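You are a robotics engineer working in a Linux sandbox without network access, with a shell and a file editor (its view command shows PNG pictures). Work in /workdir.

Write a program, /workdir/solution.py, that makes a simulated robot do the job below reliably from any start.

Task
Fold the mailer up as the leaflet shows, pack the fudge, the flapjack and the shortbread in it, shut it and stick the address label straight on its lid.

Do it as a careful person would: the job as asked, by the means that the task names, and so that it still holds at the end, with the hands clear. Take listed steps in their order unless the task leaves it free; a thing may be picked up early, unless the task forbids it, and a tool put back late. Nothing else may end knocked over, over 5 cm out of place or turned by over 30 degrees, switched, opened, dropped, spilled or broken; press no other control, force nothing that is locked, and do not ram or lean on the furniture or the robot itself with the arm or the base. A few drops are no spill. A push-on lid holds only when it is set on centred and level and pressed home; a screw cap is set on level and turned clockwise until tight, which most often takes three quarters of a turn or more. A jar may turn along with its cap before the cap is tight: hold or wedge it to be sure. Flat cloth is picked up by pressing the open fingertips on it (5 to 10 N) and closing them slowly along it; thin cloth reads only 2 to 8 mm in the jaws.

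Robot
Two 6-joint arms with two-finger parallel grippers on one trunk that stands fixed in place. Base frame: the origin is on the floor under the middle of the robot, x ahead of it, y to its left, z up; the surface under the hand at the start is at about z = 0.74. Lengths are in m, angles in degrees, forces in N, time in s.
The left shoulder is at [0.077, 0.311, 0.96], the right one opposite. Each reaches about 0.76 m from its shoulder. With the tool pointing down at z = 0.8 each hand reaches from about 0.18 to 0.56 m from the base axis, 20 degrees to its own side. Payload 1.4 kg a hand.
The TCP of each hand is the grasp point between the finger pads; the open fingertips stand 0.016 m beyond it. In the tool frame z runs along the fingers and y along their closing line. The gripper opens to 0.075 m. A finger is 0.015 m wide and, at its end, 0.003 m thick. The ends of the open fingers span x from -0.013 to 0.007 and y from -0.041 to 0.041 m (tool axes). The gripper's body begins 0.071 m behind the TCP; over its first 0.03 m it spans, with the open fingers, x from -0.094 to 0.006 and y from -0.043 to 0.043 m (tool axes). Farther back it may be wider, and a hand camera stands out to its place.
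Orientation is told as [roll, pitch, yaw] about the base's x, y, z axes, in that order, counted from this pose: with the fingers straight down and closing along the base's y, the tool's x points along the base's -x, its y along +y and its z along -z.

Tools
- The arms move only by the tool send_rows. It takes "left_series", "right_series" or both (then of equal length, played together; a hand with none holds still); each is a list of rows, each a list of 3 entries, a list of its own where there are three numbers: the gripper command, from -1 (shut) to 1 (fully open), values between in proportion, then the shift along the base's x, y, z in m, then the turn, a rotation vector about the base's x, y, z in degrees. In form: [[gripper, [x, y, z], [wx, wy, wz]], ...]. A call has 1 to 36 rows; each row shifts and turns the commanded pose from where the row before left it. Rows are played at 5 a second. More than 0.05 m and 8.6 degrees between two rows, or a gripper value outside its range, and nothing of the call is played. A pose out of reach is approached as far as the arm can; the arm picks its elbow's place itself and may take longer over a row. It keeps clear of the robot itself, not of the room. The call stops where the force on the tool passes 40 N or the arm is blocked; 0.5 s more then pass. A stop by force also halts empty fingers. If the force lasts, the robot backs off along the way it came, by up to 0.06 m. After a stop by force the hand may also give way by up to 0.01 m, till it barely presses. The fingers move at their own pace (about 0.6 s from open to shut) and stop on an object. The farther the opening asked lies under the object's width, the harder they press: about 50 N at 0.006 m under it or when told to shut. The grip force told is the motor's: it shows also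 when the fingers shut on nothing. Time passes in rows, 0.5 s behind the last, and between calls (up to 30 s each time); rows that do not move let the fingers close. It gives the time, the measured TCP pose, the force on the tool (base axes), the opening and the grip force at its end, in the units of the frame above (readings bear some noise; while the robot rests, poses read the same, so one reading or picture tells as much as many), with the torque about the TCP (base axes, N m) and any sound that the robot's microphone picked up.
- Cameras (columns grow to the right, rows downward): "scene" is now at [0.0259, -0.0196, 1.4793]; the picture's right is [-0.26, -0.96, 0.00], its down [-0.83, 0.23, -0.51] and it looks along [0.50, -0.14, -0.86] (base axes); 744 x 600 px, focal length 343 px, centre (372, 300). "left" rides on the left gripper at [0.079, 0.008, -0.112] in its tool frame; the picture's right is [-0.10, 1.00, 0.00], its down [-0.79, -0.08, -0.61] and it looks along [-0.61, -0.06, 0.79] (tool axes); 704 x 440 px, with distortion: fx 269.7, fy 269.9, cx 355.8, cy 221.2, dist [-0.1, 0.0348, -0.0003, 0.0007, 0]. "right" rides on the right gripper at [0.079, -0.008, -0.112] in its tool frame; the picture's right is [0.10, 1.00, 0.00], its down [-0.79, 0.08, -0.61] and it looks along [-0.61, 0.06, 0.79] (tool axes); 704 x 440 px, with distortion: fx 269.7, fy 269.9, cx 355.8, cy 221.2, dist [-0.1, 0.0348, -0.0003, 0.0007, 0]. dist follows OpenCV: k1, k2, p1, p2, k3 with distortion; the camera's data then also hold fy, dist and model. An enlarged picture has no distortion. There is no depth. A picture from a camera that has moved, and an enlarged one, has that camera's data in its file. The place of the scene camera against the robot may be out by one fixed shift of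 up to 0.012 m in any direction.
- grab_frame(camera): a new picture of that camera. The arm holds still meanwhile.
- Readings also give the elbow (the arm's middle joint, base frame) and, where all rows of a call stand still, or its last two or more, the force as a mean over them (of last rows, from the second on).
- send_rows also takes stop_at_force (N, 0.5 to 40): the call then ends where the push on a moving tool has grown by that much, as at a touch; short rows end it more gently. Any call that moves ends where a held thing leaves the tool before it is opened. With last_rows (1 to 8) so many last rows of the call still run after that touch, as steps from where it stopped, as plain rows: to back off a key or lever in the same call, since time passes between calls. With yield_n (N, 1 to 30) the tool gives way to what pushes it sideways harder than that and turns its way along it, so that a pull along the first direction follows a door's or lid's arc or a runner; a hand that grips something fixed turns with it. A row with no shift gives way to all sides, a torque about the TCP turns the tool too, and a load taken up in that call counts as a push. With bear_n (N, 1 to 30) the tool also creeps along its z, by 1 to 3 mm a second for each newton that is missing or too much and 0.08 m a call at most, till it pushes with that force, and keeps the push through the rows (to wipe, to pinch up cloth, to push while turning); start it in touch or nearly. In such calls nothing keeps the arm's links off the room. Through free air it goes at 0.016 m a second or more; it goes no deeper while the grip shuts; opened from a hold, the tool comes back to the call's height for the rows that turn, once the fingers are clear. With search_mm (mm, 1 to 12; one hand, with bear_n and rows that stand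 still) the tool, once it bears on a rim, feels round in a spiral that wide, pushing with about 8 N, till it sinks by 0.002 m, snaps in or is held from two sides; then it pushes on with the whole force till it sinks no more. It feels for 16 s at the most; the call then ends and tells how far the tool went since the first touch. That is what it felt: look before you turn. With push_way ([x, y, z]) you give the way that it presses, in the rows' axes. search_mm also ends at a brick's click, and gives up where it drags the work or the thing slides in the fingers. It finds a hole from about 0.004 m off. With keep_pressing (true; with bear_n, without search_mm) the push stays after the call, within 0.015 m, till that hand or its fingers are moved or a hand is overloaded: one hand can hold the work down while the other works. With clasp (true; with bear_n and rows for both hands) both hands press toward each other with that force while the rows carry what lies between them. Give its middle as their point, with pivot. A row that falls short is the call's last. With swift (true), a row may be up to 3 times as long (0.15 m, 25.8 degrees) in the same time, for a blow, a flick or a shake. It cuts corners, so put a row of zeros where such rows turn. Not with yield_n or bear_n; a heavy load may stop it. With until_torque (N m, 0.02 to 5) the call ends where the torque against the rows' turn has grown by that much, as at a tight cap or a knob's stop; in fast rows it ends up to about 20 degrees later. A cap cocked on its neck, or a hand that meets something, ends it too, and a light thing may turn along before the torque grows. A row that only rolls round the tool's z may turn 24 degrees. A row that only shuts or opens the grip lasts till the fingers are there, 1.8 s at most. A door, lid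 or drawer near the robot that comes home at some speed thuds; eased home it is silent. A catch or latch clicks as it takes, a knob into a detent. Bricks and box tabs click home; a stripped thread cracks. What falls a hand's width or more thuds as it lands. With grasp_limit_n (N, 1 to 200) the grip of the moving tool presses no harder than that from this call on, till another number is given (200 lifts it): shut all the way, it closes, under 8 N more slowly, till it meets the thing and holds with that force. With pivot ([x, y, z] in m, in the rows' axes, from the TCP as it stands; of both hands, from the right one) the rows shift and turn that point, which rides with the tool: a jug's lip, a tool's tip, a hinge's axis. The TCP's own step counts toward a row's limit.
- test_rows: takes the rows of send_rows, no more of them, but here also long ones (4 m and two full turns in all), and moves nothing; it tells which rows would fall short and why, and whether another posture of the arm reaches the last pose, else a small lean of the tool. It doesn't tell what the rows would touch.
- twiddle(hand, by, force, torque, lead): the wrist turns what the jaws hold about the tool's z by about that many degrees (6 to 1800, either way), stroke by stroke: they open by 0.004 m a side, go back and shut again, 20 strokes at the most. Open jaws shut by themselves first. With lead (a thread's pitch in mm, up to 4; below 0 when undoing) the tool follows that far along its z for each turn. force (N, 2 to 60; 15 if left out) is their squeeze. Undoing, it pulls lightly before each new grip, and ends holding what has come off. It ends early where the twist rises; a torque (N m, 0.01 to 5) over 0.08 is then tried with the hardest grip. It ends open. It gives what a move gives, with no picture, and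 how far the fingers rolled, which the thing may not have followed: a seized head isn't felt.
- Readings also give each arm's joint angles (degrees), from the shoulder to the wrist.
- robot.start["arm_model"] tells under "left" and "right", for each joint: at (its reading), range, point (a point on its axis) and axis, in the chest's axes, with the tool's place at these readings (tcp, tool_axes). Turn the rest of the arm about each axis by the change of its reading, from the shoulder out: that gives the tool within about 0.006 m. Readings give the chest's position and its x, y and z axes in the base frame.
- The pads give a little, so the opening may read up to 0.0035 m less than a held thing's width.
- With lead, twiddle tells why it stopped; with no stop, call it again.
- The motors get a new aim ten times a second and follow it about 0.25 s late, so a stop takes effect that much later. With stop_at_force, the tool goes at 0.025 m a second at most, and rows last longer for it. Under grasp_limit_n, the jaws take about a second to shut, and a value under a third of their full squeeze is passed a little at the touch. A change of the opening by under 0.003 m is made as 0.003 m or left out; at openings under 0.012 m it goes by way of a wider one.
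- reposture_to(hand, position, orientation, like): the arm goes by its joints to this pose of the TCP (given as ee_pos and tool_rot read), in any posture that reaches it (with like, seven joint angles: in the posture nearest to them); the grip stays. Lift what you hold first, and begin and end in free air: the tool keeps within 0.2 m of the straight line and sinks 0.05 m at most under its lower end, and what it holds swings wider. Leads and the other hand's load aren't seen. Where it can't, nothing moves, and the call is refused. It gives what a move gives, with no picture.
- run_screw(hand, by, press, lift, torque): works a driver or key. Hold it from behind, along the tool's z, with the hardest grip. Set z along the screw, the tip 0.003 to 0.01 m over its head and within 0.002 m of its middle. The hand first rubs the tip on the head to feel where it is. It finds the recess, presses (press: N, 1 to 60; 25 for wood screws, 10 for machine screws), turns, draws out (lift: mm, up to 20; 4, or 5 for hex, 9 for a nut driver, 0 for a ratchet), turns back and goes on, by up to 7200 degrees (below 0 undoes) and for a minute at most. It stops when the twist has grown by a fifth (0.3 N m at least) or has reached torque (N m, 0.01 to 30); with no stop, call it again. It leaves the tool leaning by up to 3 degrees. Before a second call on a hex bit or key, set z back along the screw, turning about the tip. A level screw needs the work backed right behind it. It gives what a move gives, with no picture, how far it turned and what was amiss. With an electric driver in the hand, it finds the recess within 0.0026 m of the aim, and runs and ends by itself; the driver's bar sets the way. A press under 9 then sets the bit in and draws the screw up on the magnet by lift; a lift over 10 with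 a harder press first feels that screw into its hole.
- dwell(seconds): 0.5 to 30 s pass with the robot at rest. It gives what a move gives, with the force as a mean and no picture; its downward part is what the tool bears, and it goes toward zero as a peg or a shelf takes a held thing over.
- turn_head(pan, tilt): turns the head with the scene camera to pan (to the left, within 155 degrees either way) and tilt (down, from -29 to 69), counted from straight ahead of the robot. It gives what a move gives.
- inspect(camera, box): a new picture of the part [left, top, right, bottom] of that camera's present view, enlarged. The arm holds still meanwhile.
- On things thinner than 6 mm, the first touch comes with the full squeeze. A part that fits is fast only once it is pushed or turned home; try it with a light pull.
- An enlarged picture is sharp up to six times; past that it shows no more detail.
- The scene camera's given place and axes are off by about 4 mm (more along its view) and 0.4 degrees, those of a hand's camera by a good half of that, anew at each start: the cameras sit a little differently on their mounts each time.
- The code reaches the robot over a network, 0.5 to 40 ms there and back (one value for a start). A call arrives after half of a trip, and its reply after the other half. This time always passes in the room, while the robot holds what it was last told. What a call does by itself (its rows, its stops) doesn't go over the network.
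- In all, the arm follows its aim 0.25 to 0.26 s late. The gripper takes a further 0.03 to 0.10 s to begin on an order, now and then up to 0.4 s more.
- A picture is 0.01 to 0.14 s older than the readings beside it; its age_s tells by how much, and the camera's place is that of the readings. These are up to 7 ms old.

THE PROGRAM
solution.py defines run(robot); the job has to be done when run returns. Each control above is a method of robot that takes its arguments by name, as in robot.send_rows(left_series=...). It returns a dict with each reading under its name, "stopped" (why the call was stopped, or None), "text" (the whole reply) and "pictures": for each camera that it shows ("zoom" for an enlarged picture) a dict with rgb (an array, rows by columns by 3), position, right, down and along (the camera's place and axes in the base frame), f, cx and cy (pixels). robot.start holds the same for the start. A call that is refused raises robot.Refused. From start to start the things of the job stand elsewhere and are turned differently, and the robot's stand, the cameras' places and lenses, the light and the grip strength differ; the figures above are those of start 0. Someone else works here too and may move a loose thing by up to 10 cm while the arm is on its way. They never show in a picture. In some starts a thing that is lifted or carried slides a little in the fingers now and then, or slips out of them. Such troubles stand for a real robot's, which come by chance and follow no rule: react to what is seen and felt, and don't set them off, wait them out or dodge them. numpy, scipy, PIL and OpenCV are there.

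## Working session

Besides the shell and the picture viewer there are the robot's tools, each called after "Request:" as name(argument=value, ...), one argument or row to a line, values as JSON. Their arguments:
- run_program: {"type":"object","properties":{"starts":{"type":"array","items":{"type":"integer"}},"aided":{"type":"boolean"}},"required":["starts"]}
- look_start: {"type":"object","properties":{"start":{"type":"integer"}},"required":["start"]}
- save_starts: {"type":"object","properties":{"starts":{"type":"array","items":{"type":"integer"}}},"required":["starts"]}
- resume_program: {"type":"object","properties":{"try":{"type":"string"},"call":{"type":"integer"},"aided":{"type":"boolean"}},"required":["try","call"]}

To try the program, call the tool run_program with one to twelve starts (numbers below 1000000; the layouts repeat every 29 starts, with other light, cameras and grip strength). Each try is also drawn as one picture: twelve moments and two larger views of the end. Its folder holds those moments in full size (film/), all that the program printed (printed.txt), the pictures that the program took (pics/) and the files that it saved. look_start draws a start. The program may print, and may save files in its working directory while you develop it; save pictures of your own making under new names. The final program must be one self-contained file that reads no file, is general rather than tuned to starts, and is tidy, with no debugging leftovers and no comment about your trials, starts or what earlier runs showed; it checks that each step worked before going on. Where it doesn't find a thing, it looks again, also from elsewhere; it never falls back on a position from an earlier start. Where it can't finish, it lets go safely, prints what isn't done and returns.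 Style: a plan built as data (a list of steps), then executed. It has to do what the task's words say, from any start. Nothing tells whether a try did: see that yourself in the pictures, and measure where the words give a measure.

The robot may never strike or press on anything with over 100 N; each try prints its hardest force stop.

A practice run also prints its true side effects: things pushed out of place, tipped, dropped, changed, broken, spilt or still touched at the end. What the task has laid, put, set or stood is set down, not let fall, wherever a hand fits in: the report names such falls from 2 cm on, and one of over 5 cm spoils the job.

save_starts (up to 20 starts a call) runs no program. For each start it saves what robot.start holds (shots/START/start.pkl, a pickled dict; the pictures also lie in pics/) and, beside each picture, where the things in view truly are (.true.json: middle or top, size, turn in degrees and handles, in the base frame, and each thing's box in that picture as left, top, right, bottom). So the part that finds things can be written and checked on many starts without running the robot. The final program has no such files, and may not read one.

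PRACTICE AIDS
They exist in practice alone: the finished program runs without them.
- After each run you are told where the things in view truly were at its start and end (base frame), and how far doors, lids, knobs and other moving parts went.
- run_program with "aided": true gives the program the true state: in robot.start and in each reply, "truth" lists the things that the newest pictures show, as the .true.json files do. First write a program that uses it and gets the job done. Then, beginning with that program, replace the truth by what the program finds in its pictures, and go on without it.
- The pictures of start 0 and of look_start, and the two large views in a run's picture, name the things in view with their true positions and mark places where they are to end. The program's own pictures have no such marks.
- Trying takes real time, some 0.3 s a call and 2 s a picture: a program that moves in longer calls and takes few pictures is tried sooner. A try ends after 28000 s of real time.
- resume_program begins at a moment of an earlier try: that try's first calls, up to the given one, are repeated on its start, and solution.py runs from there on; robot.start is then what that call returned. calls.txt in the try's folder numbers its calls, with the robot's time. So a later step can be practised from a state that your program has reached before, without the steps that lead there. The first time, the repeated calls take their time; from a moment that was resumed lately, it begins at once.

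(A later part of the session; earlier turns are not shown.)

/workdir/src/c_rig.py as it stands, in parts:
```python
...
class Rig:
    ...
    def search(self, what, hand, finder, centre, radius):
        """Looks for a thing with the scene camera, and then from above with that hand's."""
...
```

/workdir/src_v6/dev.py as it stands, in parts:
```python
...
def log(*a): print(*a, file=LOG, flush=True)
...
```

```bash
cd /workdir; cat src/dev.py; cat lw lc mk; cat /tmp/p1.py
```

```text
import json, pickle, base64, traceback, time
np.set_printoptions(precision=1, suppress=True, linewidth=220)
LOG = open('log.txt', 'a')
def log(*a): print(*a, file=LOG, flush=True)
TN={'front':'front wall','back':'back wall','lid':'lid','flap':'tuck flap'}
for S_,s_ in(('R','right'),('L','left')):
    for a_,b_ in(('fear','front ear'),('bear','back ear'),('wing','lid wing'),('outer','outer wall'),('top','wall top'),('inner','inner wall')): TN[a_+S_]=s_+' '+b_
TR={'mailer '+v:k for k,v in TN.items()}
class Spy:
    def __init__(s, robot, n=0): s.r, s.n, s.start, s.Refused, s.T, s.last, s.said = robot, n, robot.start, robot.Refused, {}, None, ''
    def __getattr__(s, name):
        def call(**k):
            r = s.last = getattr(s.r, name)(**k); s.n += 1
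            s.seen = r.get('truth') or []
            for x in s.seen: s.T[x['name']] = x
            if 'clock' in r: s.clock = r['clock']
            if 'click' in r.get('text','') or 'thud' in r.get('text',''): log(s.n,'  SOUND',[l for l in r['text'].split('\n') if 'click' in l or 'thud' in l],[k for k in r if 'ound' in k or 'hear' in k])
            if r.get('stopped'): log(s.n, '  STOP', r['stopped'][:70])
            return r
        return call
    def truth(s):
        o = []
        for x in s.seen:
            if x['name'] == 'mailer': o.append('M(%d %d %d|%g t%g)' % (*(np.array(x['centre']) * 1e3 - [0, 0, 741]).round(), x['yaw'], x['tilt']))
            elif x['name'] in TINTS and 'mailer' in s.T:
                m = s.T['mailer']; v = (np.array(x['centre']) - m['centre']) * 1e3 @ spin(Z, m['yaw'])
                if norm(v) < 150: o.append('%s(%.0f %.0f %.0f|%.0f t%g)' % (x['name'][:3], *v, (x['yaw'] - m['yaw']) % 180 - 90, x.get('tilt', 0)))
            elif x['name'] == 'address label': o.append('LAB(%d %d %d|%g t%g)' % (*(np.array(x['centre']) * 1e3).round(), x['yaw'], x['tilt']) + str(x.get('foot_top_z')))
            elif 'now' in x and abs(x['now']) > 1.5: o.append('%s=%.0f' % (TR.get(x['name'], x['name']), x['now']))
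        d = {x['name']: x for x in s.seen}
        if 'mailer back wall' not in d and 'mailer lid' in d and 'mailer' in d and abs(d['mailer lid']['now']) < 8:
            m = d['mailer']; v = (np.array(d['mailer lid']['centre']) - m['centre']) * 1e3
            o.append('back~%.0f' % atan(v[2], v @ spin(Z, m['yaw']) @ Y - BACK))
        return ' '.join(o)
def brief(b): return '(%.1f %.1f|%.1f) ' % (b['x'], b['y'], b['yaw']) + ' '.join('%s=%.0f' % (k, b[k]) for k in FLAT if abs(b[k]) > 1.5)
_fit = fit
def fit(view, box, slack, *a, **k):
    r = _fit(view, box, slack, *a, **k)
    if 'ex' not in slack and slack.get('yaw') != 8 and not QUIET: log('   fit', brief(r[0]), 'q%.2f' % r[2], ' '.join('%s~%.1f' % kv for kv in r[3].items() if kv[1] > 1.5))
    return r
class Dev(Job):
    quiet = False
    def move(s, paths, *a, **k):
        import sys
        f = sys._getframe(1); s.robot.r.tag = tag = '%s:%d' % (f.f_code.co_name, f.f_lineno)
        try: return Job.move(s, paths, *a, **k)
        finally:
            r = s.robot.last; M = s.frame.R if s.box else np.eye(3)
            extra = [l[:160] for l in r['text'].split('\n') if l and not l.startswith(('left_', 'right_', 'chest', 'head', 'stopped', 'clock', 'left joints', 'right joints'))]
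            o = []
            for h in paths:
                a = s.arm[h]; m = -a.miss()
                o.append(f"{h[0]} {m[:3] @ M}{m[3:] @ M} F{(a.force @ M).round().astype(int)} w{a.width:.1f}/{r[h + '_grasp_force']:.0f}")
                if LAG: o.append('lag%s' % np.round(arm_shape(h, *a.told)[0] - arm_shape(h, *a.read)[0], 2).tolist() + str(arm_shape(h, *a.read)[0].round().astype(int)))
            if tag.split(':')[0] not in ('park', 'calibrate') or extra or LAG: log(s.robot.n, '%.0fs' % r['clock'], tag, *o, *extra, s.robot.truth())
            if f.f_code.co_name in PEEK and s.box:
                cam = PEEK[f.f_code.co_name]
                if cam == 'scene': Job.zoom(s, s.frame.origin + s.frame.R @ V(0, 20, 40), 200)
                else: s.robot.grab_frame(camera=cam if cam in SIDE else list(paths)[0])
    def zoom(s, *a):
        v = Job.zoom(s, *a); log(s.robot.n, '  zoom', s.robot.truth()); return v
    def packed(s, name):
        v = share_inside(s.zoom(s.frame.origin, 190), name, s.frame); log('   inside', name, '%.2f' % v); return v > .3
    def label_in_jaws(s):
        r = Job.label_in_jaws(s); log('   in jaws', V(*r)); return r
    def wait(s, t): Job.wait(s, t); log(s.robot.n, 'wait', t, s.robot.truth())
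    def calibrate(s):
        Job.calibrate(s)
        log('cal', *[(a.offsets, a.mount) for a in s.arm.values()], s.scene_shift, brief(s.box))
    def save(s, name):
        d = {k: v for k, v in s.__dict__.items() if k not in ('robot', 'arm', 'overview')}
        d['arm'] = {h: dict(a.__dict__, aim=tuple(a.aim)) for h, a in s.arm.items()}
        d['grips'] = {h: (p, tuple(a)) for h, (p, a) in s.grips.items()}
        d['blocks'] = [tuple(b) for b in s.blocks]
        d['overview'] = {k: v for k, v in s.overview.items() if k != 'rgb'}
        pickle.dump((s.robot.n, d), open('state_%s.pkl' % name, 'wb')); log('== saved', name, 'at call', s.robot.n, '%.0fs' % s.robot.clock, s.robot.truth())
    def load(s, blob):
        s.robot.n, d = pickle.loads(base64.b64decode(blob))
        for h, a in d.pop('arm').items(): s.arm[h].__dict__.update(a, aim=Aim(*a['aim']))
        s.rolled = [h for h in SIDE if d['box']['outer' + 'LR'[SIDE[h] > 0]] > 80]
        s.__dict__.update(d); s.blocks = [Block(*b) for b in s.blocks]; s.box = dict(FLAT, **s.box); s.grips = {h: (p, Aim(*a)) for h, (p, a) in s.grips.items()}; s.overview['rgb'] = np.zeros((600, 744, 3), np.uint8)
LAG = QUIET = False
PEEK = {}
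LAST = 99
for _n in ('find_sweet', 'find_label'):
    def _w(f, n):
        def g(*a):
            r = f(*a); log('   ', n, a[1] if n == 'find_sweet' else '', r and (r.middle, round(float(atan(r.way[1], r.way[0]))), round(float(r.misfit), 1))); return r
        return g
    globals()[_n] = _w(globals()[_n], _n)
def steps(g, first):
    for k, (what, step, *details) in enumerate(PLAN):
        if not first <= k <= LAST: continue
        def spied(job, *d):
            try: step(job, *d)
            except Exception as e: log('!! step', k, what, [(f.name, f.lineno) for f in traceback.extract_tb(e.__traceback__)][1:], repr(e)[:200]); raise
        if not attempt(g, what, spied, *details): return log('GAVE UP at', k)
        g.save('%02d' % k)
def run(robot):
    g = DEV(Spy(robot))
    try:
        if STATE: g.load(STATE)
        main(g)
    except Exception:
        import sys; e = sys.exc_info(); log('EXC', [(f.name, f.lineno) for f in traceback.extract_tb(e[2])], repr(e[1])); print(repr(e[1]))
def main(g): steps(g, FIRST)
DEV = Dev
def _b(s):
    r = Job.bracketed(s); log('   bracketed %.0f %.0f' % r, 'ff', s.aim('right').force); return r
Dev.bracketed = _b
#!/usr/bin/env python3
"""lw RUN...: the roll of each side: top/inner/back angles, hand misses"""
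import sys,glob,re
for a in sys.argv[1:]:
  for r in sorted(glob.glob(f'/workdir/runs/{a}*')):
    o=[];S='L';n=0;back='?'
    for l in open(r+'/log.txt',errors='ignore'):
        if 'saved 07' in l: S='R'; o.append('\n            ');n=0
        if 'saved 10' in l: break
        g=lambda k:(re.search(r' %s[=~](-?\d+)'%k,l) or [0,'?'])[1]
        if ' fit ' not in l and g('back')!='?': back=g('back')
        m=re.search(r'(roll_side|latch):(\d+) %s \[([^\]]*)\].*? w([\d.]+)'%S.lower(),l)
        if m and g('outer'+S)!='?' and int(g('outer'+S))>70 or m and m[1]=='latch':
            n+=1
            if n<=5: o.append('%s/%s b%s y%.0f z%.0f|'%(g('top'+S),g('inner'+S),back,*map(float,m[3].split()[1:])))
        if 'SOUND' in l: o.append('CLICK%d@%d'%(l.count('click'),n))
        if 'STOP' in l and n: o.append('stop')
        if '!! step' in l and n: o.append('FAIL'); break
    if o: print(r.split('/')[-1],' '.join(o))
#!/usr/bin/env python3
"""lc RUN...: tuck_flap as (lid/flap) pairs"""
import sys,glob,re
for a in sys.argv[1:]:
  for r in sorted(glob.glob(f'/workdir/runs/{a}*')):
    o=[]
    for l in open(r+'/log.txt',errors='ignore'):
        if ' tuck_flap:' in l:
            g=lambda k:(re.search(r' %s=(-?\d+)'%k,l) or [0,'?'])[1]
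            m=re.search(r'M\((\d+) \S+ \S+\|(-?\d+)',l)
            o.append(f"{g('lid')}/{g('flap')}"); y=m and m[2]
        elif 'bracketed' in l:
            w=re.findall(r'-?[\d.]+',l); o.append(f"[{w[0]}/{w[1]} {w[3]},{w[4][1:] if w[4][0]=='-' else '-'+w[4]}]")
        elif '!! step 19' in l: o.append(f'y{y} FAIL\n     ')
        elif 'saved 19' in l: o.append(f'y{y} OK')
    if o: print(r.split('/')[-1],' '.join(o))
#!/usr/bin/env python3
"""mk [RUN STATE]: builds the development solution.py, optionally from a saved state"""
import os,sys,glob,base64,pickle
st=None
if len(sys.argv)>2:
    d=glob.glob(f'/workdir/runs/{sys.argv[1]}*/state_{sys.argv[2]}.pkl')[0]; b=open(d,'rb').read(); st=base64.b64encode(b).decode(); print('resume',d.split('/')[3],pickle.loads(b)[0])
open('/workdir/solution.py','w').write(''.join(open('/workdir/'+f).read() for f in('src/a_arm.py','src/b_vis.py','src/c_rig.py','src/d_job.py','src/dev.py',os.environ.get('E','e.py')))+'\nSTATE=%r\nFIRST=%d\n'%(st,int(sys.argv[3]) if len(sys.argv)>3 else int(sys.argv[2])+1 if st and sys.argv[2].isdigit() else 0))
import re
def sub(path, old, new, n=1):
    s=open(path).read(); assert s.count(old)>=1, old; assert n!=1 or s.count(old)==1, ('many',old); open(path,'w').write(s.replace(old,new))
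A,C,D='src/a_arm.py','src/c_rig.py','src/d_job.py'
```

```bash
cd /workdir; ./lw 099 101 102; ls runs | tail -30; cat src/a_arm.py | sed -n 60,210p
```

```text
099_start15 88/22 b84 y-8 z-7| stop 93/46 b85 y-9 z-2| 99/61 b86 y-14 z-2| 70/110 b86 y-9 z-3| 70/110 b86 y-9 z-3| CLICK2@6 
             98/10 b89 y-9 z-6| stop 100/37 b89 y-10 z-2| stop 99/59 b89 y-14 z-0| 70/110 b89 y-7 z-1| 70/110 b89 y-7 z-1| CLICK2@6
099_start16 89/15 b84 y-6 z-3| stop 95/43 b85 y-7 z-2| 99/58 b86 y-10 z-2| 69/111 b86 y-6 z-2| 69/111 b86 y-6 z-2| CLICK2@16 
             99/12 b88 y-7 z-9| stop 99/35 b88 y-7 z1| stop 99/58 b88 y-12 z1| 71/110 b88 y-5 z0| 71/109 b88 y-5 z0| CLICK2@7
099_start17 92/11 b85 y-7 z-3| 96/34 b85 y-7 z1| stop 98/59 b86 y-8 z7| 76/104 b86 y-6 z0| 76/104 b86 y-6 z0| CLICK2@6 
             95/11 b89 y-6 z-6| 100/29 b89 y-8 z3| 100/54 b89 y-10 z7| 70/110 b89 y-6 z-1| 70/110 b89 y-6 z-1| CLICK2@7
099_start18 69/38 b87 y-9 z-4| stop 77/60 b84 y-10 z0| stop 87/71 b84 y-14 z-1| 68/112 b84 y-8 z-2| 68/112 b84 y-8 z-2| CLICK2@7 
             93/11 b89 y-8 z-5| 100/31 b89 y-9 z-2| stop 99/56 b89 y-10 z3| 72/108 b89 y-5 z3| 72/108 b89 y-5 z3| CLICK2@14
101_start10 63/46 b82 y-9 z-6| 67/73 b83 y-12 z-4| stop 70/92 b83 y-15 z-2| 69/111 b83 y-12 z-4| 69/111 b83 y-12 z-4| FAIL
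101_start11 91/18 b84 y-7 z-6| stop 95/41 b85 y-8 z-2| 99/58 b86 y-12 z-1| 69/111 b86 y-9 z-2| 69/111 b86 y-8 z-2| CLICK2@7 
             98/10 b89 y-9 z-7| 100/33 b89 y-9 z-2| stop 99/60 b89 y-11 z3| 78/102 b89 y-7 z0| 78/102 b89 y-6 z0| CLICK2@6
101_start15 83/26 b84 y-9 z-6| stop 92/50 b85 y-11 z-2| 98/61 b86 y-15 z-3| 69/111 b86 y-10 z-4| 69/111 b86 y-10 z-4| CLICK2@7 
             97/10 b88 y-9 z-6| stop 99/37 b88 y-9 z-1| 99/58 b88 y-14 z0| 72/108 b88 y-7 z-0| 72/108 b88 y-7 z-0| CLICK2@6
101_start16 94/11 b85 y-5 z-6| 98/37 b86 y-6 z-2| stop 98/61 b86 y-7 z3| 70/110 b86 y-6 z1| 70/110 b86 y-6 z1| CLICK2@7 
             99/11 b88 y-8 z-9| stop 99/38 b88 y-9 z-2| 99/60 b88 y-13 z0| 69/111 b88 y-10 z-1| 69/111 b88 y-9 z-1| CLICK2@6
101_start17 96/10 b86 y-7 z-5| stop 99/32 b86 y-8 z4| stop 99/59 b86 y-10 z4| 70/110 b86 y-6 z3| 70/110 b86 y-6 z2| CLICK2@7 
             98/10 b88 y-6 z-8| stop 99/30 b88 y-5 z4| 100/57 b88 y-10 z2| 78/102 b88 y-6 z2| 78/102 b88 y-6 z2| CLICK2@6
101_start19 93/13 b88 y-6 z-7| stop 98/37 b86 y-7 z3| stop 99/59 b86 y-12 z1| 70/110 b86 y-6 z1| 70/110 b86 y-6 z1| CLICK2@6 
             97/10 b89 y-7 z-5| 100/32 b89 y-8 z-0| stop 99/60 b89 y-9 z3| 78/103 b89 y-5 z2| 78/103 b89 y-5 z2| CLICK2@10
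101_start3 63/49 b82 y-8 z-6| stop 72/68 b83 y-10 z0| stop stop 81/80 b84 y-12 z-1| 70/110 b84 y-10 z-4| 70/110 b84 y-9 z-4| CLICK2@8 
             96/10 b88 y-8 z-6| stop 100/30 b88 y-7 z2| stop 99/59 b88 y-11 z2| 73/108 b88 y-5 z1| 73/107 b88 y-5 z1| CLICK2@6
101_start8 84/25 b84 y-8 z-5| stop 92/46 b85 y-10 z0| stop 99/58 b86 y-13 z1| 69/111 b86 y-9 z0| 69/111 b86 y-9 z0| CLICK2@7 
             96/11 b88 y-6 z-6| 100/29 b88 y-7 z2| 100/57 b88 y-10 z4| 73/107 b88 y-5 z1| 73/107 b88 y-5 z1| CLICK2@6
102_start10 94/12 b85 y-10 z-6| 98/36 b86 y-15 z-2| stop 98/62 b86 y-17 z1| 68/112 b86 y-10 z-2| 68/112 b86 y-10 z-2| CLICK2@15 
            
090_start11
090_start2
091_start10
092_start10
092_start11
092_start2
092_start5
093_start12
093_start13
093_start14
093_start4
094_start4
095_start4
096_start4
097_start12
098_start12
099_start15
099_start16
099_start17
099_start18
100_start17
101_start10
101_start11
101_start15
101_start16
101_start17
101_start19
101_start3
101_start8
102_start10

def wof(R):
    return Rotation.from_matrix(R).as_rotvec(degrees=True)


def axes(z, x):
    """Tool axes with the fingers along z and the hand's camera toward x."""
    z = unit(z)
    x = unit(x - z * (x @ z))
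    return np.c_[x, cross(z, x), z]


# ---------------------------------------------------------------- the arms
UPPER_ARM, FOREARM, WRIST, HAND, HAND_OFFSET = 264, 252.2, 73.9, 166.1, 44.7
JOINT_RANGE = np.array([[-148, 173], [-88, 118], [2, 175], [-87, 87], [3, 177], [-117, 117]])
SERVO = V(80, 80, 80, 20, 10, 10) * 1e3 * np.pi / 180      # N mm for each degree of lag
GEARS = V(40, 40, 40, 2.5, 2.5, 2.5) * 1e3                 # N mm for each degree that the motors do not read
STRETCH = 14                                               # this near its full reach the arm is not where it reads
TRUNK = V(164, 869)                                        # the hands keep ahead of this x or above this z
UPRIGHT = np.diag([-1., 1, -1])                            # the tool's axes where its readings are zero
TIP = V(-2, 0, 16)
OPEN = 75


def arm_shape(hand, p, R):
    """Joint angles, spare reach, and a point and an axis for each joint, with the TCP at p."""
    s, z = SIDE[hand], R[:, 2]
    root, knuckle = V(60, -300 * s, 960), p - z * HAND - R[:, 0] * HAND_OFFSET
    pan = atan(knuckle[1] - root[1], knuckle[0] - root[0])
    ahead, left = V(cos(pan), sin(pan), 0), V(-sin(pan), cos(pan), 0)
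    u = unit(z - left * (z @ left))
    shoulder, wrist = root + 20 * ahead, knuckle - u * WRIST
    r, height = (wrist - shoulder) @ ahead, wrist[2] - shoulder[2]
    spare = UPPER_ARM + FOREARM - np.hypot(r, height)
    span = min(np.hypot(r, height), UPPER_ARM + FOREARM - 1e-3)
    rise = atan(height, r) + np.degrees(np.arccos(np.clip((UPPER_ARM ** 2 + span ** 2 - FOREARM ** 2) / (2 * UPPER_ARM * span), -1, 1)))
    elbow = shoulder + UPPER_ARM * (ahead * cos(rise) + Z * sin(rise))
    dip = atan(elbow[2] - wrist[2], (wrist - elbow) @ ahead)
    k = cross(u, left)
    joints = V(s * pan, 90 - rise, 13.8 + rise + dip, atan(-u[2], u @ ahead) - dip - 13.76,
               90 - s * np.degrees(np.arcsin(np.clip(z @ left, -1, 1))), s * atan(R[:, 0] @ cross(k, z), -R[:, 0] @ k))
    return joints, spare, np.array([root, shoulder, elbow, wrist, knuckle, knuckle]), np.array([Z, left, left, left, k, z])


def jacobian(hand, p, R, point):
    """Shift of the point and turn of the tool for a degree of each joint."""
    _, _, points, directions = arm_shape(hand, p, R)
    return np.r_[np.cross(directions, point - points).T * np.pi / 180, directions.T]


def bent(hand, p, R, change):
    """The pose after each joint has turned by so many degrees."""
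    _, _, points, directions = arm_shape(hand, p, R)
    for point, direction, angle in reversed(list(zip(points, directions, change))):
        turn = spin(direction, angle)
        p, R = point + turn @ (p - point), turn @ R
    return p, R


class Aim(namedtuple('Aim', 'point R width at force', defaults=(0, TIP, np.zeros(3)))):
    """The tool's point `at` is to lie at `point`, with axes R and that opening, and to push with `force`."""

    def tcp(self):
        return self.point - self.R @ self.at

    def about(self, at):
        return self._replace(point=self.tcp() + self.R @ at, at=at)

    def moved(self, by, **changes):
        return self._replace(point=self.point + by, **changes)

    def toward(self, other, u):
        start = self.about(other.at)
        return Aim(start.point + u * (other.point - start.point), Rw(u * wof(other.R @ self.R.T)) @ self.R,
                   self.width + u * (other.width - self.width), other.at, self.force + u * (other.force - self.force))


class Arm:
    """Keeps apart where a hand truly is, what its motors read and what they are told."""

    def __init__(self, hand, reading):
        self.hand = hand
        self.offsets, self.mount, self.trim = np.zeros(6), np.zeros(6), np.zeros(6)
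        self.aim = Aim(np.zeros(3), np.eye(3), reading[hand + '_gripper_width'] * 1e3)
        self.take(reading)
        self.rebase()
        self.relax()

    def take(self, reading):
        turn = Rotation.from_euler('xyz', reading[self.hand + '_tool_rot'], degrees=True).as_matrix()
        self.read = np.array(reading[self.hand + '_ee_pos']) * 1e3, turn @ UPRIGHT
        self.width = reading[self.hand + '_gripper_width'] * 1e3
        self.squeeze = reading[self.hand + '_grasp_force']
        self.force = np.array(reading[self.hand + '_force'])
        self.joints = list(reading[self.hand + '_joint angles'])

    def rebase(self):
        """After a stop the motors are told about what they read."""
        self.told, self.adrift = self.read, True

    def relax(self):
        self.aim, self.trim = self.now()._replace(force=np.zeros(3)), np.zeros(6)

    def torques(self, aim):
        return jacobian(self.hand, aim.tcp(), aim.R, aim.point)[:3].T @ aim.force * 180 / np.pi

    def now(self, at=None):
        """Where the hand truly is."""
        at = self.aim.at if at is None else at
        load = self.torques(self.aim) / GEARS if self.aim.force.any() else 0
        p, R = bent(self.hand, *self.read, self.offsets - load)
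        return self.aim._replace(point=p + R @ at, R=R, at=at)

    def order(self, aim):
        """The pose to tell the motors, so that the hand truly meets the aim and pushes as it says; the wrist may give up a few degrees."""
        s = SIDE[self.hand]
        p, R = bent(self.hand, aim.tcp(), aim.R, self.trim - self.offsets + self.torques(aim) * (1 / SERVO + 1 / GEARS))
        for _ in range(3):
            joints = arm_shape(self.hand, p, R)[0]
            over = np.clip(np.clip(joints, *JOINT_RANGE.T) - joints, -4, 4) * V(0, 0, 0, 1, -s, s)
            if over.any():
                eased = bent(self.hand, p, R, over)[1]
                p, R = p + (R - eased) @ aim.at, eased
        return p, R

    def ease(self, aim):
        """How far the aim lies inside the arm's reach, its joints' ranges and the room that the trunk leaves it; roughly in degrees."""
        (p, R), s = self.order(aim), SIDE[self.hand]
        told, spare, _, _ = arm_shape(self.hand, p, R)
        joints = np.array([told, arm_shape(self.hand, aim.tcp(), aim.R)[0] - self.offsets * V(s, 1, 1, 1, -s, s)] if aim.force.any() else told)
        half = max(43, aim.width / 2 + 32)
        hull = p + np.array([(x, y, z) for x, y, z in ((-94, half, -71), (6, half, -71), (-94, 43, -101), (101, 16, -116)) for y in (y, -y)]) @ R.T
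        return min((spare - STRETCH) / 2, (joints - JOINT_RANGE[:, 0]).min(), (JOINT_RANGE[:, 1] - joints).min(), (hull[:, ::2] - TRUNK).max(1).min() / 1.5)

    def between(self, a, b, u):
        """The aim part of the way from a to b. Wide turns go as the joints would, which keeps the wrist in its range."""
        aim, s = a.toward(b, u), SIDE[self.hand]
        if u < 1 and norm(wof(b.R @ a.R.T)) > 35:
            change = arm_shape(self.hand, b.tcp(), b.R)[0] - arm_shape(self.hand, a.tcp(), a.R)[0]
            return aim._replace(R=bent(self.hand, a.tcp(), a.R, u * change * V(s, 1, 1, 1, -s, s))[1])
        return aim

    def miss(self):
        now = self.now()
        return np.r_[self.aim.point - now.point, wof(self.aim.R @ now.R.T)]

    def retrim(self):
        J = jacobian(self.hand, self.aim.tcp(), self.aim.R, self.aim.point) * V(1, 1, 1, 3, 3, 3)[:, None]
        self.trim = np.clip(self.trim + .8 * np.linalg.solve(J.T @ J + .2 * np.eye(6), J.T @ (self.miss() * V(1, 1, 1, 3, 3, 3))), -4, 4)
```

```bash
cd /workdir; grep -n "latch\|SOUND\|insist\|roll_side" runs/102*start10/log.txt | cut -c1-260 | head -50
```

```text
30:135 250s roll_side:1250 r [5.  2.8 0. ][ 0.5 -1.7 -0.6] F[-1  1  5] w2.1/59 l [ 1.1 -1.2  1.9][ 0.2  0.6 -0.2] F[ 0 -1  2] w0.0/45 M(379 11 16|-91 t6) LAB(333 -325 815|-107 t0)[0.814, 0.816] front=89 outerR=2 topR=4 bearR=-17 back=86
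31:136 252s roll_side:1251 l [-3.4 -0.6 -2.2][-0.1  1.4  0.4] F[-1 -1  1] w0.0/44 M(380 11 16|-91 t6) LAB(333 -325 815|-107 t0)[0.814, 0.816] front=89 outerR=2 topR=4 bearR=-17
32:137 253s roll_side:1252 l [-1.2 -1.3 -5.2][ 0.1  1.2 -0. ] F[ 1  0 -2] w0.0/45 r [-2.8  3.8  6.4][0.9 1.1 0.2] F[ 5 -4  2] w2.1/59 M(381 20 4|-90 t2) LAB(333 -325 815|-107 t0)[0.814, 0.816] innerL=8 topL=9 front=87 outerL=21 fearL=82 bearR=-17
33:138 257s roll_side:1257 l [  4.6 -10.   -5.7][-1.4 -0.4 -0.9] F[-2 -1  4] w61.9/0 r [-5.2  2.7  6. ][0.7 1.3 0.2] F[ 2 -1  0] w2.1/59 M(380 22 4|-90 t2) LAB(333 -325 815|-107 t0)[0.814, 0.816] fearL=90 innerL=12 topL=94 outerL=90 front=87 bearL=90 back=85
34:139 259s roll_side:1258 l [ -1.4 -14.7  -2.2][-3.2  0.1 -0.1] F[-6 -1  6] w40.5/4 r [-0.9 -2.1  3.2][-0.1  0.5  0.4] F[ 7 -1  1] w2.1/59 M(375 18 2|-90 t1) LAB(333 -325 815|-107 t0)[0.814, 0.816] fearL=90 innerL=36 topL=98 outerL=90 bearL=90 front=90 back=8
36:140 261s roll_side:1259 l [ -6.6 -16.8   0.7][-3.6  1.7  0.1] F[0 1 0] w30.6/1 M(375 18 2|-90 t1) LAB(333 -325 815|-107 t0)[0.814, 0.816] fearL=90 innerL=62 outerL=90 topL=98 bearL=90 front=89 back=86
37:141 263s latch:1274 l [  2.7 -10.1  -1.8][-2.6 -0.7 -0.3] F[2 1 4] w8.5/35 r [4.1 0.5 0.8][ 0.1 -0.4 -0.4] F[2 0 2] w2.1/59 M(378 12 1|-91 t0) LAB(333 -325 815|-107 t0)[0.814, 0.816] fearL=90 outerL=90 innerL=112 topL=68 bearL=90 front=90 back=86
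38:142 264s latch:1278 l [  2.6 -10.1  -1.8][-2.6 -0.7 -0.3] F[2 0 3] w8.5/34 M(378 12 1|-91 t0) LAB(333 -325 815|-107 t0)[0.814, 0.816] fearL=90 outerL=90 innerL=112 topL=68 bearL=90 front=90 back=86
39:143 266s latch:1281 l [ 2.6 -9.9 -1.7][-2.5 -0.7 -0.5] F[ 0  0 11] w8.5/34 M(378 12 1|-91 t0) LAB(333 -325 815|-107 t0)[0.814, 0.816] fearL=90 outerL=90 innerL=112 topL=68 bearL=90 front=90 back=86
40:144 267s latch:1281 l [ 2.6 -9.6 -1.7][-2.5 -0.7 -0.5] F[-1 -1 21] w8.5/34 M(378 12 1|-91 t0) LAB(333 -325 815|-107 t0)[0.814, 0.816] fearL=90 outerL=90 innerL=111 topL=69 bearL=90 front=89 back=86
41:145 268s latch:1281 l [ 3.1 -9.8 -1.8][-2.4 -0.8 -0.6] F[ 0 -1 24] w8.5/34 M(378 12 1|-91 t0) LAB(333 -325 815|-107 t0)[0.814, 0.816] fearL=90 outerL=90 innerL=111 topL=69 bearL=90 front=89 back=86
42:146 269s latch:1281 l [  0.8 -13.5  -6. ][-2.9 -0.5 -0.6] F[ 1  1 28] w8.5/35 M(378 12 1|-91 t0) LAB(333 -325 815|-107 t0)[0.814, 0.816] fearL=90 outerL=90 innerL=110 topL=70 bearL=90 front=89 back=86
43:147 270s latch:1282 l [  3.6 -10.8   4.2][-2.3 -0.8 -0.7] F[-4 -5  7] w8.5/35 M(379 12 1|-91 t0) LAB(333 -325 815|-107 t0)[0.814, 0.816] fearL=90 outerL=90 innerL=109 topL=71 bearL=90 front=89 back=86
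44:148 272s latch:1285 l [ 4.3 -7.3 -0.9][-1.7 -1.5 -0.4] F[-10  -3   2] w26.0/2 M(379 12 1|-91 t0) LAB(333 -325 815|-107 t0)[0.814, 0.816] fearL=90 innerL=110 outerL=90 topL=69 bearL=90 front=89 back=86
45:149 273s latch:1274 l [ 2.6 -6.5 -2.2][-1.6 -0.2 -0.2] F[3 1 0] w8.3/59 r [ 4.  -0.   0.6][ 0.1 -0.7 -0.4] F[2 1 1] w2.1/59 M(377 12 1|-91 t0) LAB(333 -325 815|-107 t0)[0.814, 0.816] fearL=90 outerL=90 innerL=111 topL=69 bearL=90 front=89 back=86
46:150 275s latch:1278 l [ 2.6 -6.5 -2.4][-1.6 -0.3 -0.2] F[3 1 1] w8.7/20 M(378 12 1|-91 t0) LAB(333 -325 815|-107 t0)[0.814, 0.816] fearL=90 outerL=90 innerL=111 topL=69 bearL=90 front=89 back=86
47:151 276s latch:1281 l [ 3.2 -6.4 -2.6][-1.5 -0.6 -0.5] F[-1  0  8] w8.7/21 M(378 12 1|-91 t0) LAB(333 -325 815|-107 t0)[0.814, 0.816] fearL=90 outerL=90 innerL=111 topL=69 bearL=90 front=89 back=86
48:152 278s latch:1281 l [ 3.2 -6.  -3.3][-1.6 -0.6 -0.5] F[ 1  1 16] w8.7/20 M(378 12 1|-91 t0) LAB(333 -325 815|-107 t0)[0.814, 0.816] fearL=90 outerL=90 innerL=110 topL=70 bearL=90 front=89 back=86
49:153   SOUND ['heard: click, click'] ['heard']
50:153 279s latch:1281 l [ 3.5 -6.2 -5.5][-1.4 -1.  -0.6] F[ 0  0 20] w9.0/17 heard: click, click M(378 12 1|-91 t0) LAB(333 -325 815|-107 t0)[0.814, 0.816] fearL=90 outerL=90 innerL=99 topL=81 bearL=90 front=89 back=87
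51:154 280s latch:1282 l [ 3.1 -6.2 -0.4][-1.4 -0.9 -0.4] F[0 0 3] w9.0/17 M(378 12 1|-91 t0) LAB(333 -325 815|-107 t0)[0.814, 0.816] fearL=90 outerL=90 innerL=99 topL=81 bearL=90 front=89 back=88
52:155 281s roll_side:1263 l [ 3.2 -6.3 -0.9][-1.3 -0.9 -0.5] F[ 0 -1  2] w22.1/0 M(378 12 1|-91 t0) LAB(333 -325 815|-107 t0)[0.814, 0.816] fearL=90 outerL=90 innerL=98 topL=81 bearL=90 front=89 back=88
```

```bash
cd /workdir; cat > lg <<'EOF'
#!/usr/bin/env python3
"""lg RUN...: latch: width/grip, force, z miss, inner"""
import sys,glob,re
for a in sys.argv[1:]:
  for r in sorted(glob.glob(f'/workdir/runs/{a}*')):
    o=[];last=None
    for l in open(r+'/log.txt',errors='ignore'):
        m=re.search(r'latch:(\d+) ([lr]) \[([^\]]*)\]\[[^\]]*\] F\[([^\]]*)\] w([\d.]+)/(\d+)',l)
        if m:
            if m[2]!=last: o.append('\n   '+m[2]); last=m[2]
            g=(re.search(r' inner%s=(-?\d+)'%m[2].upper(),l) or [0,'?'])[1]
            o.append(f"{m[5]}/{m[6]},F{m[4].split()[2]},i{g}"+('*' if 'click' in l else ''))
    if o: print(r.split('/')[-1],' '.join(o))
EOF
chmod +x lg; ./lg 093 099 101 102 | cut -c1-420
```

```text
093_start12 
   l 8.6/34,F2,i108 8.6/34,F2,i108 8.6/34,F9,i108 8.6/34,F18,i108 8.6/34,F24,i108 8.6/34,F28,i107 8.6/34,F8,i106 26.0/2,F1,i105 8.3/54,F0,i105 8.8/19,F1,i105 8.8/19,F8,i105 8.8/19,F16,i104 9.1/19,F20,i101 9.1/14,F22,i98* 9.1/14,F5,i98 
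   r 8.6/42,F1,i110 9.1/14,F0,i110 9.1/13,F8,i108 9.1/14,F16,i100* 9.1/14,F6,i100
093_start13 
   l 8.5/56,F2,i111 9.0/14,F1,i111 9.0/14,F10,i109 9.2/10,F13,i100* 9.2/9,F6,i100 
   r 8.6/57,F0,i106 9.1/14,F0,i106 9.1/14,F8,i105 9.1/15,F15,i100* 9.1/15,F4,i100
093_start14 
   l 8.3/53,F2,i110 8.9/14,F2,i109 8.9/14,F12,i109 9.2/14,F18,i100* 9.2/14,F5,i100 
   r 8.6/53,F1,i109 8.9/14,F2,i109 9.2/13,F11,i106 9.2/14,F18,i100* 9.2/14,F4,i100
093_start4 
   l 8.5/45,F2,i108 9.0/14,F2,i108 9.0/14,F11,i108 9.1/14,F18,i104 9.1/15,F22,i100* 9.1/14,F5,i100 
   r 8.4/58,F3,i110 9.0/14,F2,i110 9.0/15,F11,i109 9.1/15,F19,i100* 9.1/16,F3,i100
099_start15 
   l 8.4/58,F0,i110 8.8/15,F0,i110 9.1/15,F9,i110 9.1/16,F17,i100* 9.1/15,F6,i100 
   r 8.4/57,F0,i110 9.1/14,F0,i110 9.1/15,F10,i110 9.1/15,F17,i100* 9.1/15,F4,i100
099_start16 
   l 8.6/36,F1,i111 8.6/37,F1,i111 8.6/36,F11,i111 8.6/36,F19,i111 8.6/36,F24,i110 8.6/36,F28,i110 8.6/36,F7,i110 26.8/3,F2,i109 8.4/52,F0,i110 8.8/18,F0,i110 8.8/18,F8,i110 8.8/18,F14,i109 9.0/19,F20,i104 9.0/18,F24,i99* 9.0/18,F10,i99 
   r 8.4/52,F0,i110 8.8/16,F1,i109 8.8/17,F10,i109 9.0/16,F16,i106 9.0/15,F20,i98* 9.0/14,F5,i98
099_start17 
   l 8.5/50,F2,i104 8.9/16,F1,i104 8.9/16,F12,i102 9.2/16,F18,i100* 9.2/16,F7,i100 
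   r 8.5/50,F1,i110 8.9/16,F0,i110 8.9/15,F9,i109 8.9/16,F15,i106 9.2/16,F23,i100* 9.2/16,F3,i100
099_start18 
   l 8.9/17,F1,i112 8.9/16,F0,i112 8.9/17,F9,i111 8.9/17,F17,i111 9.3/12,F16,i99* 9.1/10,F5,i99 
   r 8.6/40,F1,i108 8.6/39,F1,i108 8.6/40,F12,i108 8.6/39,F19,i108 8.6/38,F24,i108 8.6/39,F29,i107 8.6/39,F8,i107 26.1/2,F3,i102 8.5/56,F1,i101 9.0/19,F0,i101 9.0/20,F12,i101 9.0/20,F17,i100* 9.0/19,F5,i100
101_start10 
   l 8.5/40,F1,i111 8.5/40,F0,i111 8.5/40,F10,i111 8.5/40,F18,i111 8.5/40,F24,i111 8.5/40,F29,i111 8.5/40,F8,i111 26.2/4,F0,i103 8.3/58,F-1,i116 8.7/20,F-1,i116 8.7/20,F8,i116 8.7/20,F15,i116 8.7/21,F21,i115 9.0/17,F22,i112 9.0/17,F5,i112 24.6/3,F-1,i104 8.3/59,F-3,i115 9.0/13,F-3,i115 9.0/12,F6,i115 9.0/12,F13,i115 9.0/14,F17,i110 9.0/13,F7,i110 26.2/3,F1,i106 8.3/58,F-2,i116 9.0/15,F-1,i116 9.0/15,F5,i116 9.0/16,F1
101_start11 
   l 8.3/53,F1,i111 9.1/13,F1,i111 9.1/14,F10,i110 9.1/14,F17,i101 9.1/15,F21,i100* 9.1/14,F6,i100 
   r 8.6/53,F2,i102 9.1/14,F2,i102 9.1/13,F11,i101 9.1/14,F16,i100* 9.1/14,F6,i100
101_start15 
   l 8.4/57,F1,i111 8.8/14,F0,i111 8.8/15,F10,i111 9.1/16,F16,i106 9.1/15,F22,i100* 9.1/15,F5,i99 
   r 8.4/43,F2,i108 9.1/14,F0,i108 9.1/14,F11,i108 9.1/14,F18,i100* 9.1/15,F4,i100
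101_start16 
   l 8.4/52,F3,i110 8.8/16,F4,i110 9.0/16,F13,i109 9.0/15,F17,i100 9.2/14,F19,i100* 9.0/13,F6,i100 
   r 8.4/52,F1,i111 8.8/17,F0,i111 8.8/17,F11,i110 9.0/15,F18,i100* 9.0/15,F3,i100
101_start17 
   l 8.5/50,F4,i110 8.9/15,F4,i110 8.9/15,F11,i110 9.2/16,F17,i102 9.2/16,F25,i99* 9.2/16,F5,i99 
   r 8.5/43,F1,i102 9.2/15,F2,i102 9.2/16,F12,i102 9.2/15,F19,i100* 9.2/15,F4,i100
101_start19 
   l 8.4/54,F2,i110 9.0/14,F1,i110 9.0/14,F10,i110 9.0/15,F16,i100* 9.0/15,F5,i100 
   r 8.6/32,F1,i103 8.6/32,F1,i103 8.6/32,F12,i103 8.6/32,F20,i102 8.6/32,F26,i102 8.8/32,F28,i101 8.8/32,F6,i101 26.7/2,F2,i99* 8.4/55,F0,i100 9.0/18,F0,i99 9.0/19,F4,i99
101_start3 
   l 8.4/57,F0,i110 9.0/14,F0,i110 9.0/15,F8,i110 9.0/13,F16,i110 9.0/14,F22,i103 9.3/15,F22,i100* 9.0/15,F6,i100 
   r 8.4/56,F2,i108 9.0/14,F2,i107 9.0/14,F10,i104 9.0/14,F19,i100* 9.0/15,F4,i100
101_start8 
   l 8.4/39,F5,i111 9.0/15,F3,i111 9.0/16,F11,i110 9.0/16,F18,i106 9.2/15,F23,i99* 9.0/14,F6,i99 
   r 8.4/51,F2,i107 9.0/17,F1,i107 9.0/16,F11,i107 9.0/15,F17,i100* 9.0/15,F4,i100
102_start10 
   l 8.5/35,F4,i112 8.5/34,F3,i112 8.5/34,F11,i112 8.5/34,F21,i111 8.5/34,F24,i111 8.5/35,F28,i110 8.5/35,F7,i109 26.0/2,F2,i110 8.3/59,F0,i111 8.7/20,F1,i111 8.7/21,F8,i111 8.7/20,F16,i110 9.0/17,F20,i99* 9.0/17,F3,i99
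```

```bash
cd /workdir; ./lc 093 099 100 101 | cut -c1-700
```

```text
093_start12 36/53 35/56 42/69 49/79 50/91 50/100 [47/100 3.3,2.8] 50/107 [45/107 4.3,2.8] 51/115 [49/114 3.8,3.8] 55/116 [52/116 2.6,4.8] 61/116 [58/115 1.,5.8] 66/114 [63/113 -0.4,6.8] 66/104 66/104 81/97 91/88 91/88 y-90 OK
093_start13 34/52 34/53 40/69 46/80 47/92 48/100 [46/104 3.3,2.8] 48/106 [45/109 4.3,2.8] 50/113 [49/115 3.2,3.8] 54/113 [54/115 1.8,4.8] 61/112 [60/114 0.4,5.8] 69/108 [68/110 -0.8,6.8] 68/103 68/103 80/98 91/88 91/88 y-90 OK
093_start14 33/52 33/53 42/70 48/82 50/93 51/102 [48/103 3.3,2.8] 52/110 [46/110 4.3,2.8] 56/112 [52/112 3.1,3.8] 62/112 [58/113 2.3,4.8] 67/114 [63/114 1.2,5.8] 72/112 [68/111 0.,6.8] 71/102 71/102 77/100 91/88 91/88 y-89 OK
093_start4 31/54 31/59 40/73 48/82 50/95 50/103 [47/104 3.3,2.8] 50/109 [46/109 4.3,2.8] 57/111 [55/112 3.2,3.8] 62/111 [60/112 2.4,3.8] 67/111 [65/112 1.5,3.8] 66/105 67/104 85/94 91/88 91/88 y-90 OK
099_start15 38/52 40/66 48/67 57/72 59/84 59/90 [56/93 3.3,2.8] 60/97 [55/100 4.3,2.8] 60/100 [54/103 5.3,2.8] 60/100 [53/105 6.3,2.8] 60/102 [41/122 7.3,2.8] 64/97 [52/121 4.6,3.8] 68/95 [60/119 2.7,4.8] 74/90 [68/116 0.8,4.8] 77/70 81/58 86/55 87/47 70/46 y-86 FAIL
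      38/46 39/54 49/63 58/68 62/78 62/84 [57/93 3.3,2.8] 63/87 [56/97 4.3,2.8] 63/94 [55/103 5.3,2.8] 63/97 [55/105 6.3,2.8] 63/92 [46/118 7.3,2.8] 70/88 [57/116 4.6,3.8] 73/84 [65/113 2.9,3.8] 79/63 81/58 86/54 87/47 71/46 y-80 FAIL
      38/46 38/50 49/63 58/68 63/75 63/82 [58/90 3.3,2.8] 64/89 [57/97 4.3,2.8] 64/92 [57/101 5.3,2.8] 64/97 [55/105 6.3,2.8] 64/97 [54/106 7.3,2.8] 64/97 [52/109 8.,2.8] 68/94 [57/108 6.9,3.5] 73/89 [63/106 6.8,3.5] 80/64 82/58 86/54 87/48 71/46 y-79 FAIL
     
099_start17 33/54 33/54 38/71 44/82 46/96 46/103 [42/110 3.3,2.8] 54/108 [50/114 2.2,3.8] 59/108 [57/114 0.9,4.8] 65/107 [62/113 -0.2,5.8] 70/105 [68/111 -1.,6.8] 70/102 70/102 80/98 91/88 91/88 y-89 OK
099_start18 34/53 34/53 40/69 47/80 47/92 48/100 [46/103 3.3,2.8] 48/106 [44/109 4.3,2.8] 51/112 [49/114 3.4,3.8] 56/113 [55/114 2.2,4.8] 61/112 [61/113 1.,5.8] 67/110 [66/111 0.,6.8] 67/104 67/104 76/100 91/88 91/88 y-89 OK
101_start11 36/53 36/54 43/67 50/79 52/91 52/100 [48/103 3.3,2.8] 52/107 [47/108 4.3,2.8] 58/110 [55/111 3.4,3.8] 63/110 [60/112 2.8,3.8] 68/110 [66/112 2.,3.8] 68/104 69/104 84/95 91/88 91/88 y-89 OK
101_start15 37/52 37/63 46/68 52/75 53/87 54/95 [50/97 3.3,2.8] 54/101 [49/102 4.3,2.8] 54/105 [47/107 5.3,2.8] 55/113 [51/114 4.7,3.8] 60/114 [56/116 3.5,4.8] 65/113 [62/115 2.,5.8] 68/112 [66/113 0.5,6.8] 68/103 68/103 87/92 91/88 91/88 y-92 OK
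101_start16 35/53 35/56 43/70 49/80 51/93 51/100 [49/100 3.3,2.8] 51/107 [48/107 4.3,2.8] 53/113 [52/112 3.8,3.8] 58/114 [57/114 2.9,4.8] 64/114 [62/114 1.7,5.8] 68/112 [67/112 0.4,6.8] 68/104 69/104 85/95 91/88 91/88 y-90 OK
101_start17 35/54 34/54 41/68 45/77 46/88 47/98 [43/106 3.3,2.8] 54/104 [50/112 2.9,3.8] 59/104 [56/112 2.1,4.8] 59/105 [56/111 1.4,5.8] 59/106 [56/112 0.8,6.8] 59/106 [56/112 -0.,7.8] 59/106 [56/112 -0.9,8.8] 59/106 [56/113 -1.,9.] 59/106 [56/112 -1.,9.] 59/106 [56/112 -1.,9.] 59/106 [56/112 -1.,9.] 59/106 [56/112 -1.,9.] 59/106 [56/112 -1.,9.] 59/106 [56/112 -1.,9.] 59/106 y-90 FAIL
      45/63 45/63 46/67 49/76 51/96 51/98 [46/105 3.3,2.8] 51/104 [45/111 4.3,2.8] 59/105 [55/110 2.9,3.8] 59/104 [56/109 2.5,3.8] 59/106 [57/111 2.3,4.8] 62/106 [60/111 1.7,5.8] 68/104 [65/110 1.1,6.8] 68/103 69/103 85/94 91/88 91/88 y-89 OK
101_start19 37/53 37/53 44/69 51/78 53/91 53/98 [51/99 3.3,2.8] 53/105 [50/105 4.3,2.8] 53/110 [47/110 5.3,2.8] 56/114 [53/114 4.1,3.8] 61/114 [59/115 3.,4.8] 67/114 [64/115 1.7,5.8] 67/105 68/104 85/94 91/88 91/88 y-91 OK
101_start3 36/52 36/62 45/66 51/74 53/84 53/92 [48/99 3.3,2.8] 53/99 [47/104 4.3,2.8] 53/103 [45/108 5.3,2.8] 59/108 [52/112 4.4,3.8] 64/106 [61/111 3.5,4.8] 69/106 [67/110 3.,4.8] 69/103 70/103 86/94 91/88 91/88 y-89 OK
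101_start8 36/52 36/53 43/66 48/79 50/91 50/98 [47/99 3.3,2.8] 50/104 [46/104 4.3,2.8] 50/108 [43/108 5.3,2.8] 53/114 [49/113 4.4,3.8] 57/115 [55/115 3.3,4.8] 62/116 [61/115 2.,5.8] 66/114 [64/114 0.6,6.8] 66/105 66/105 80/98 91/88 91/88 y-91 OK
```

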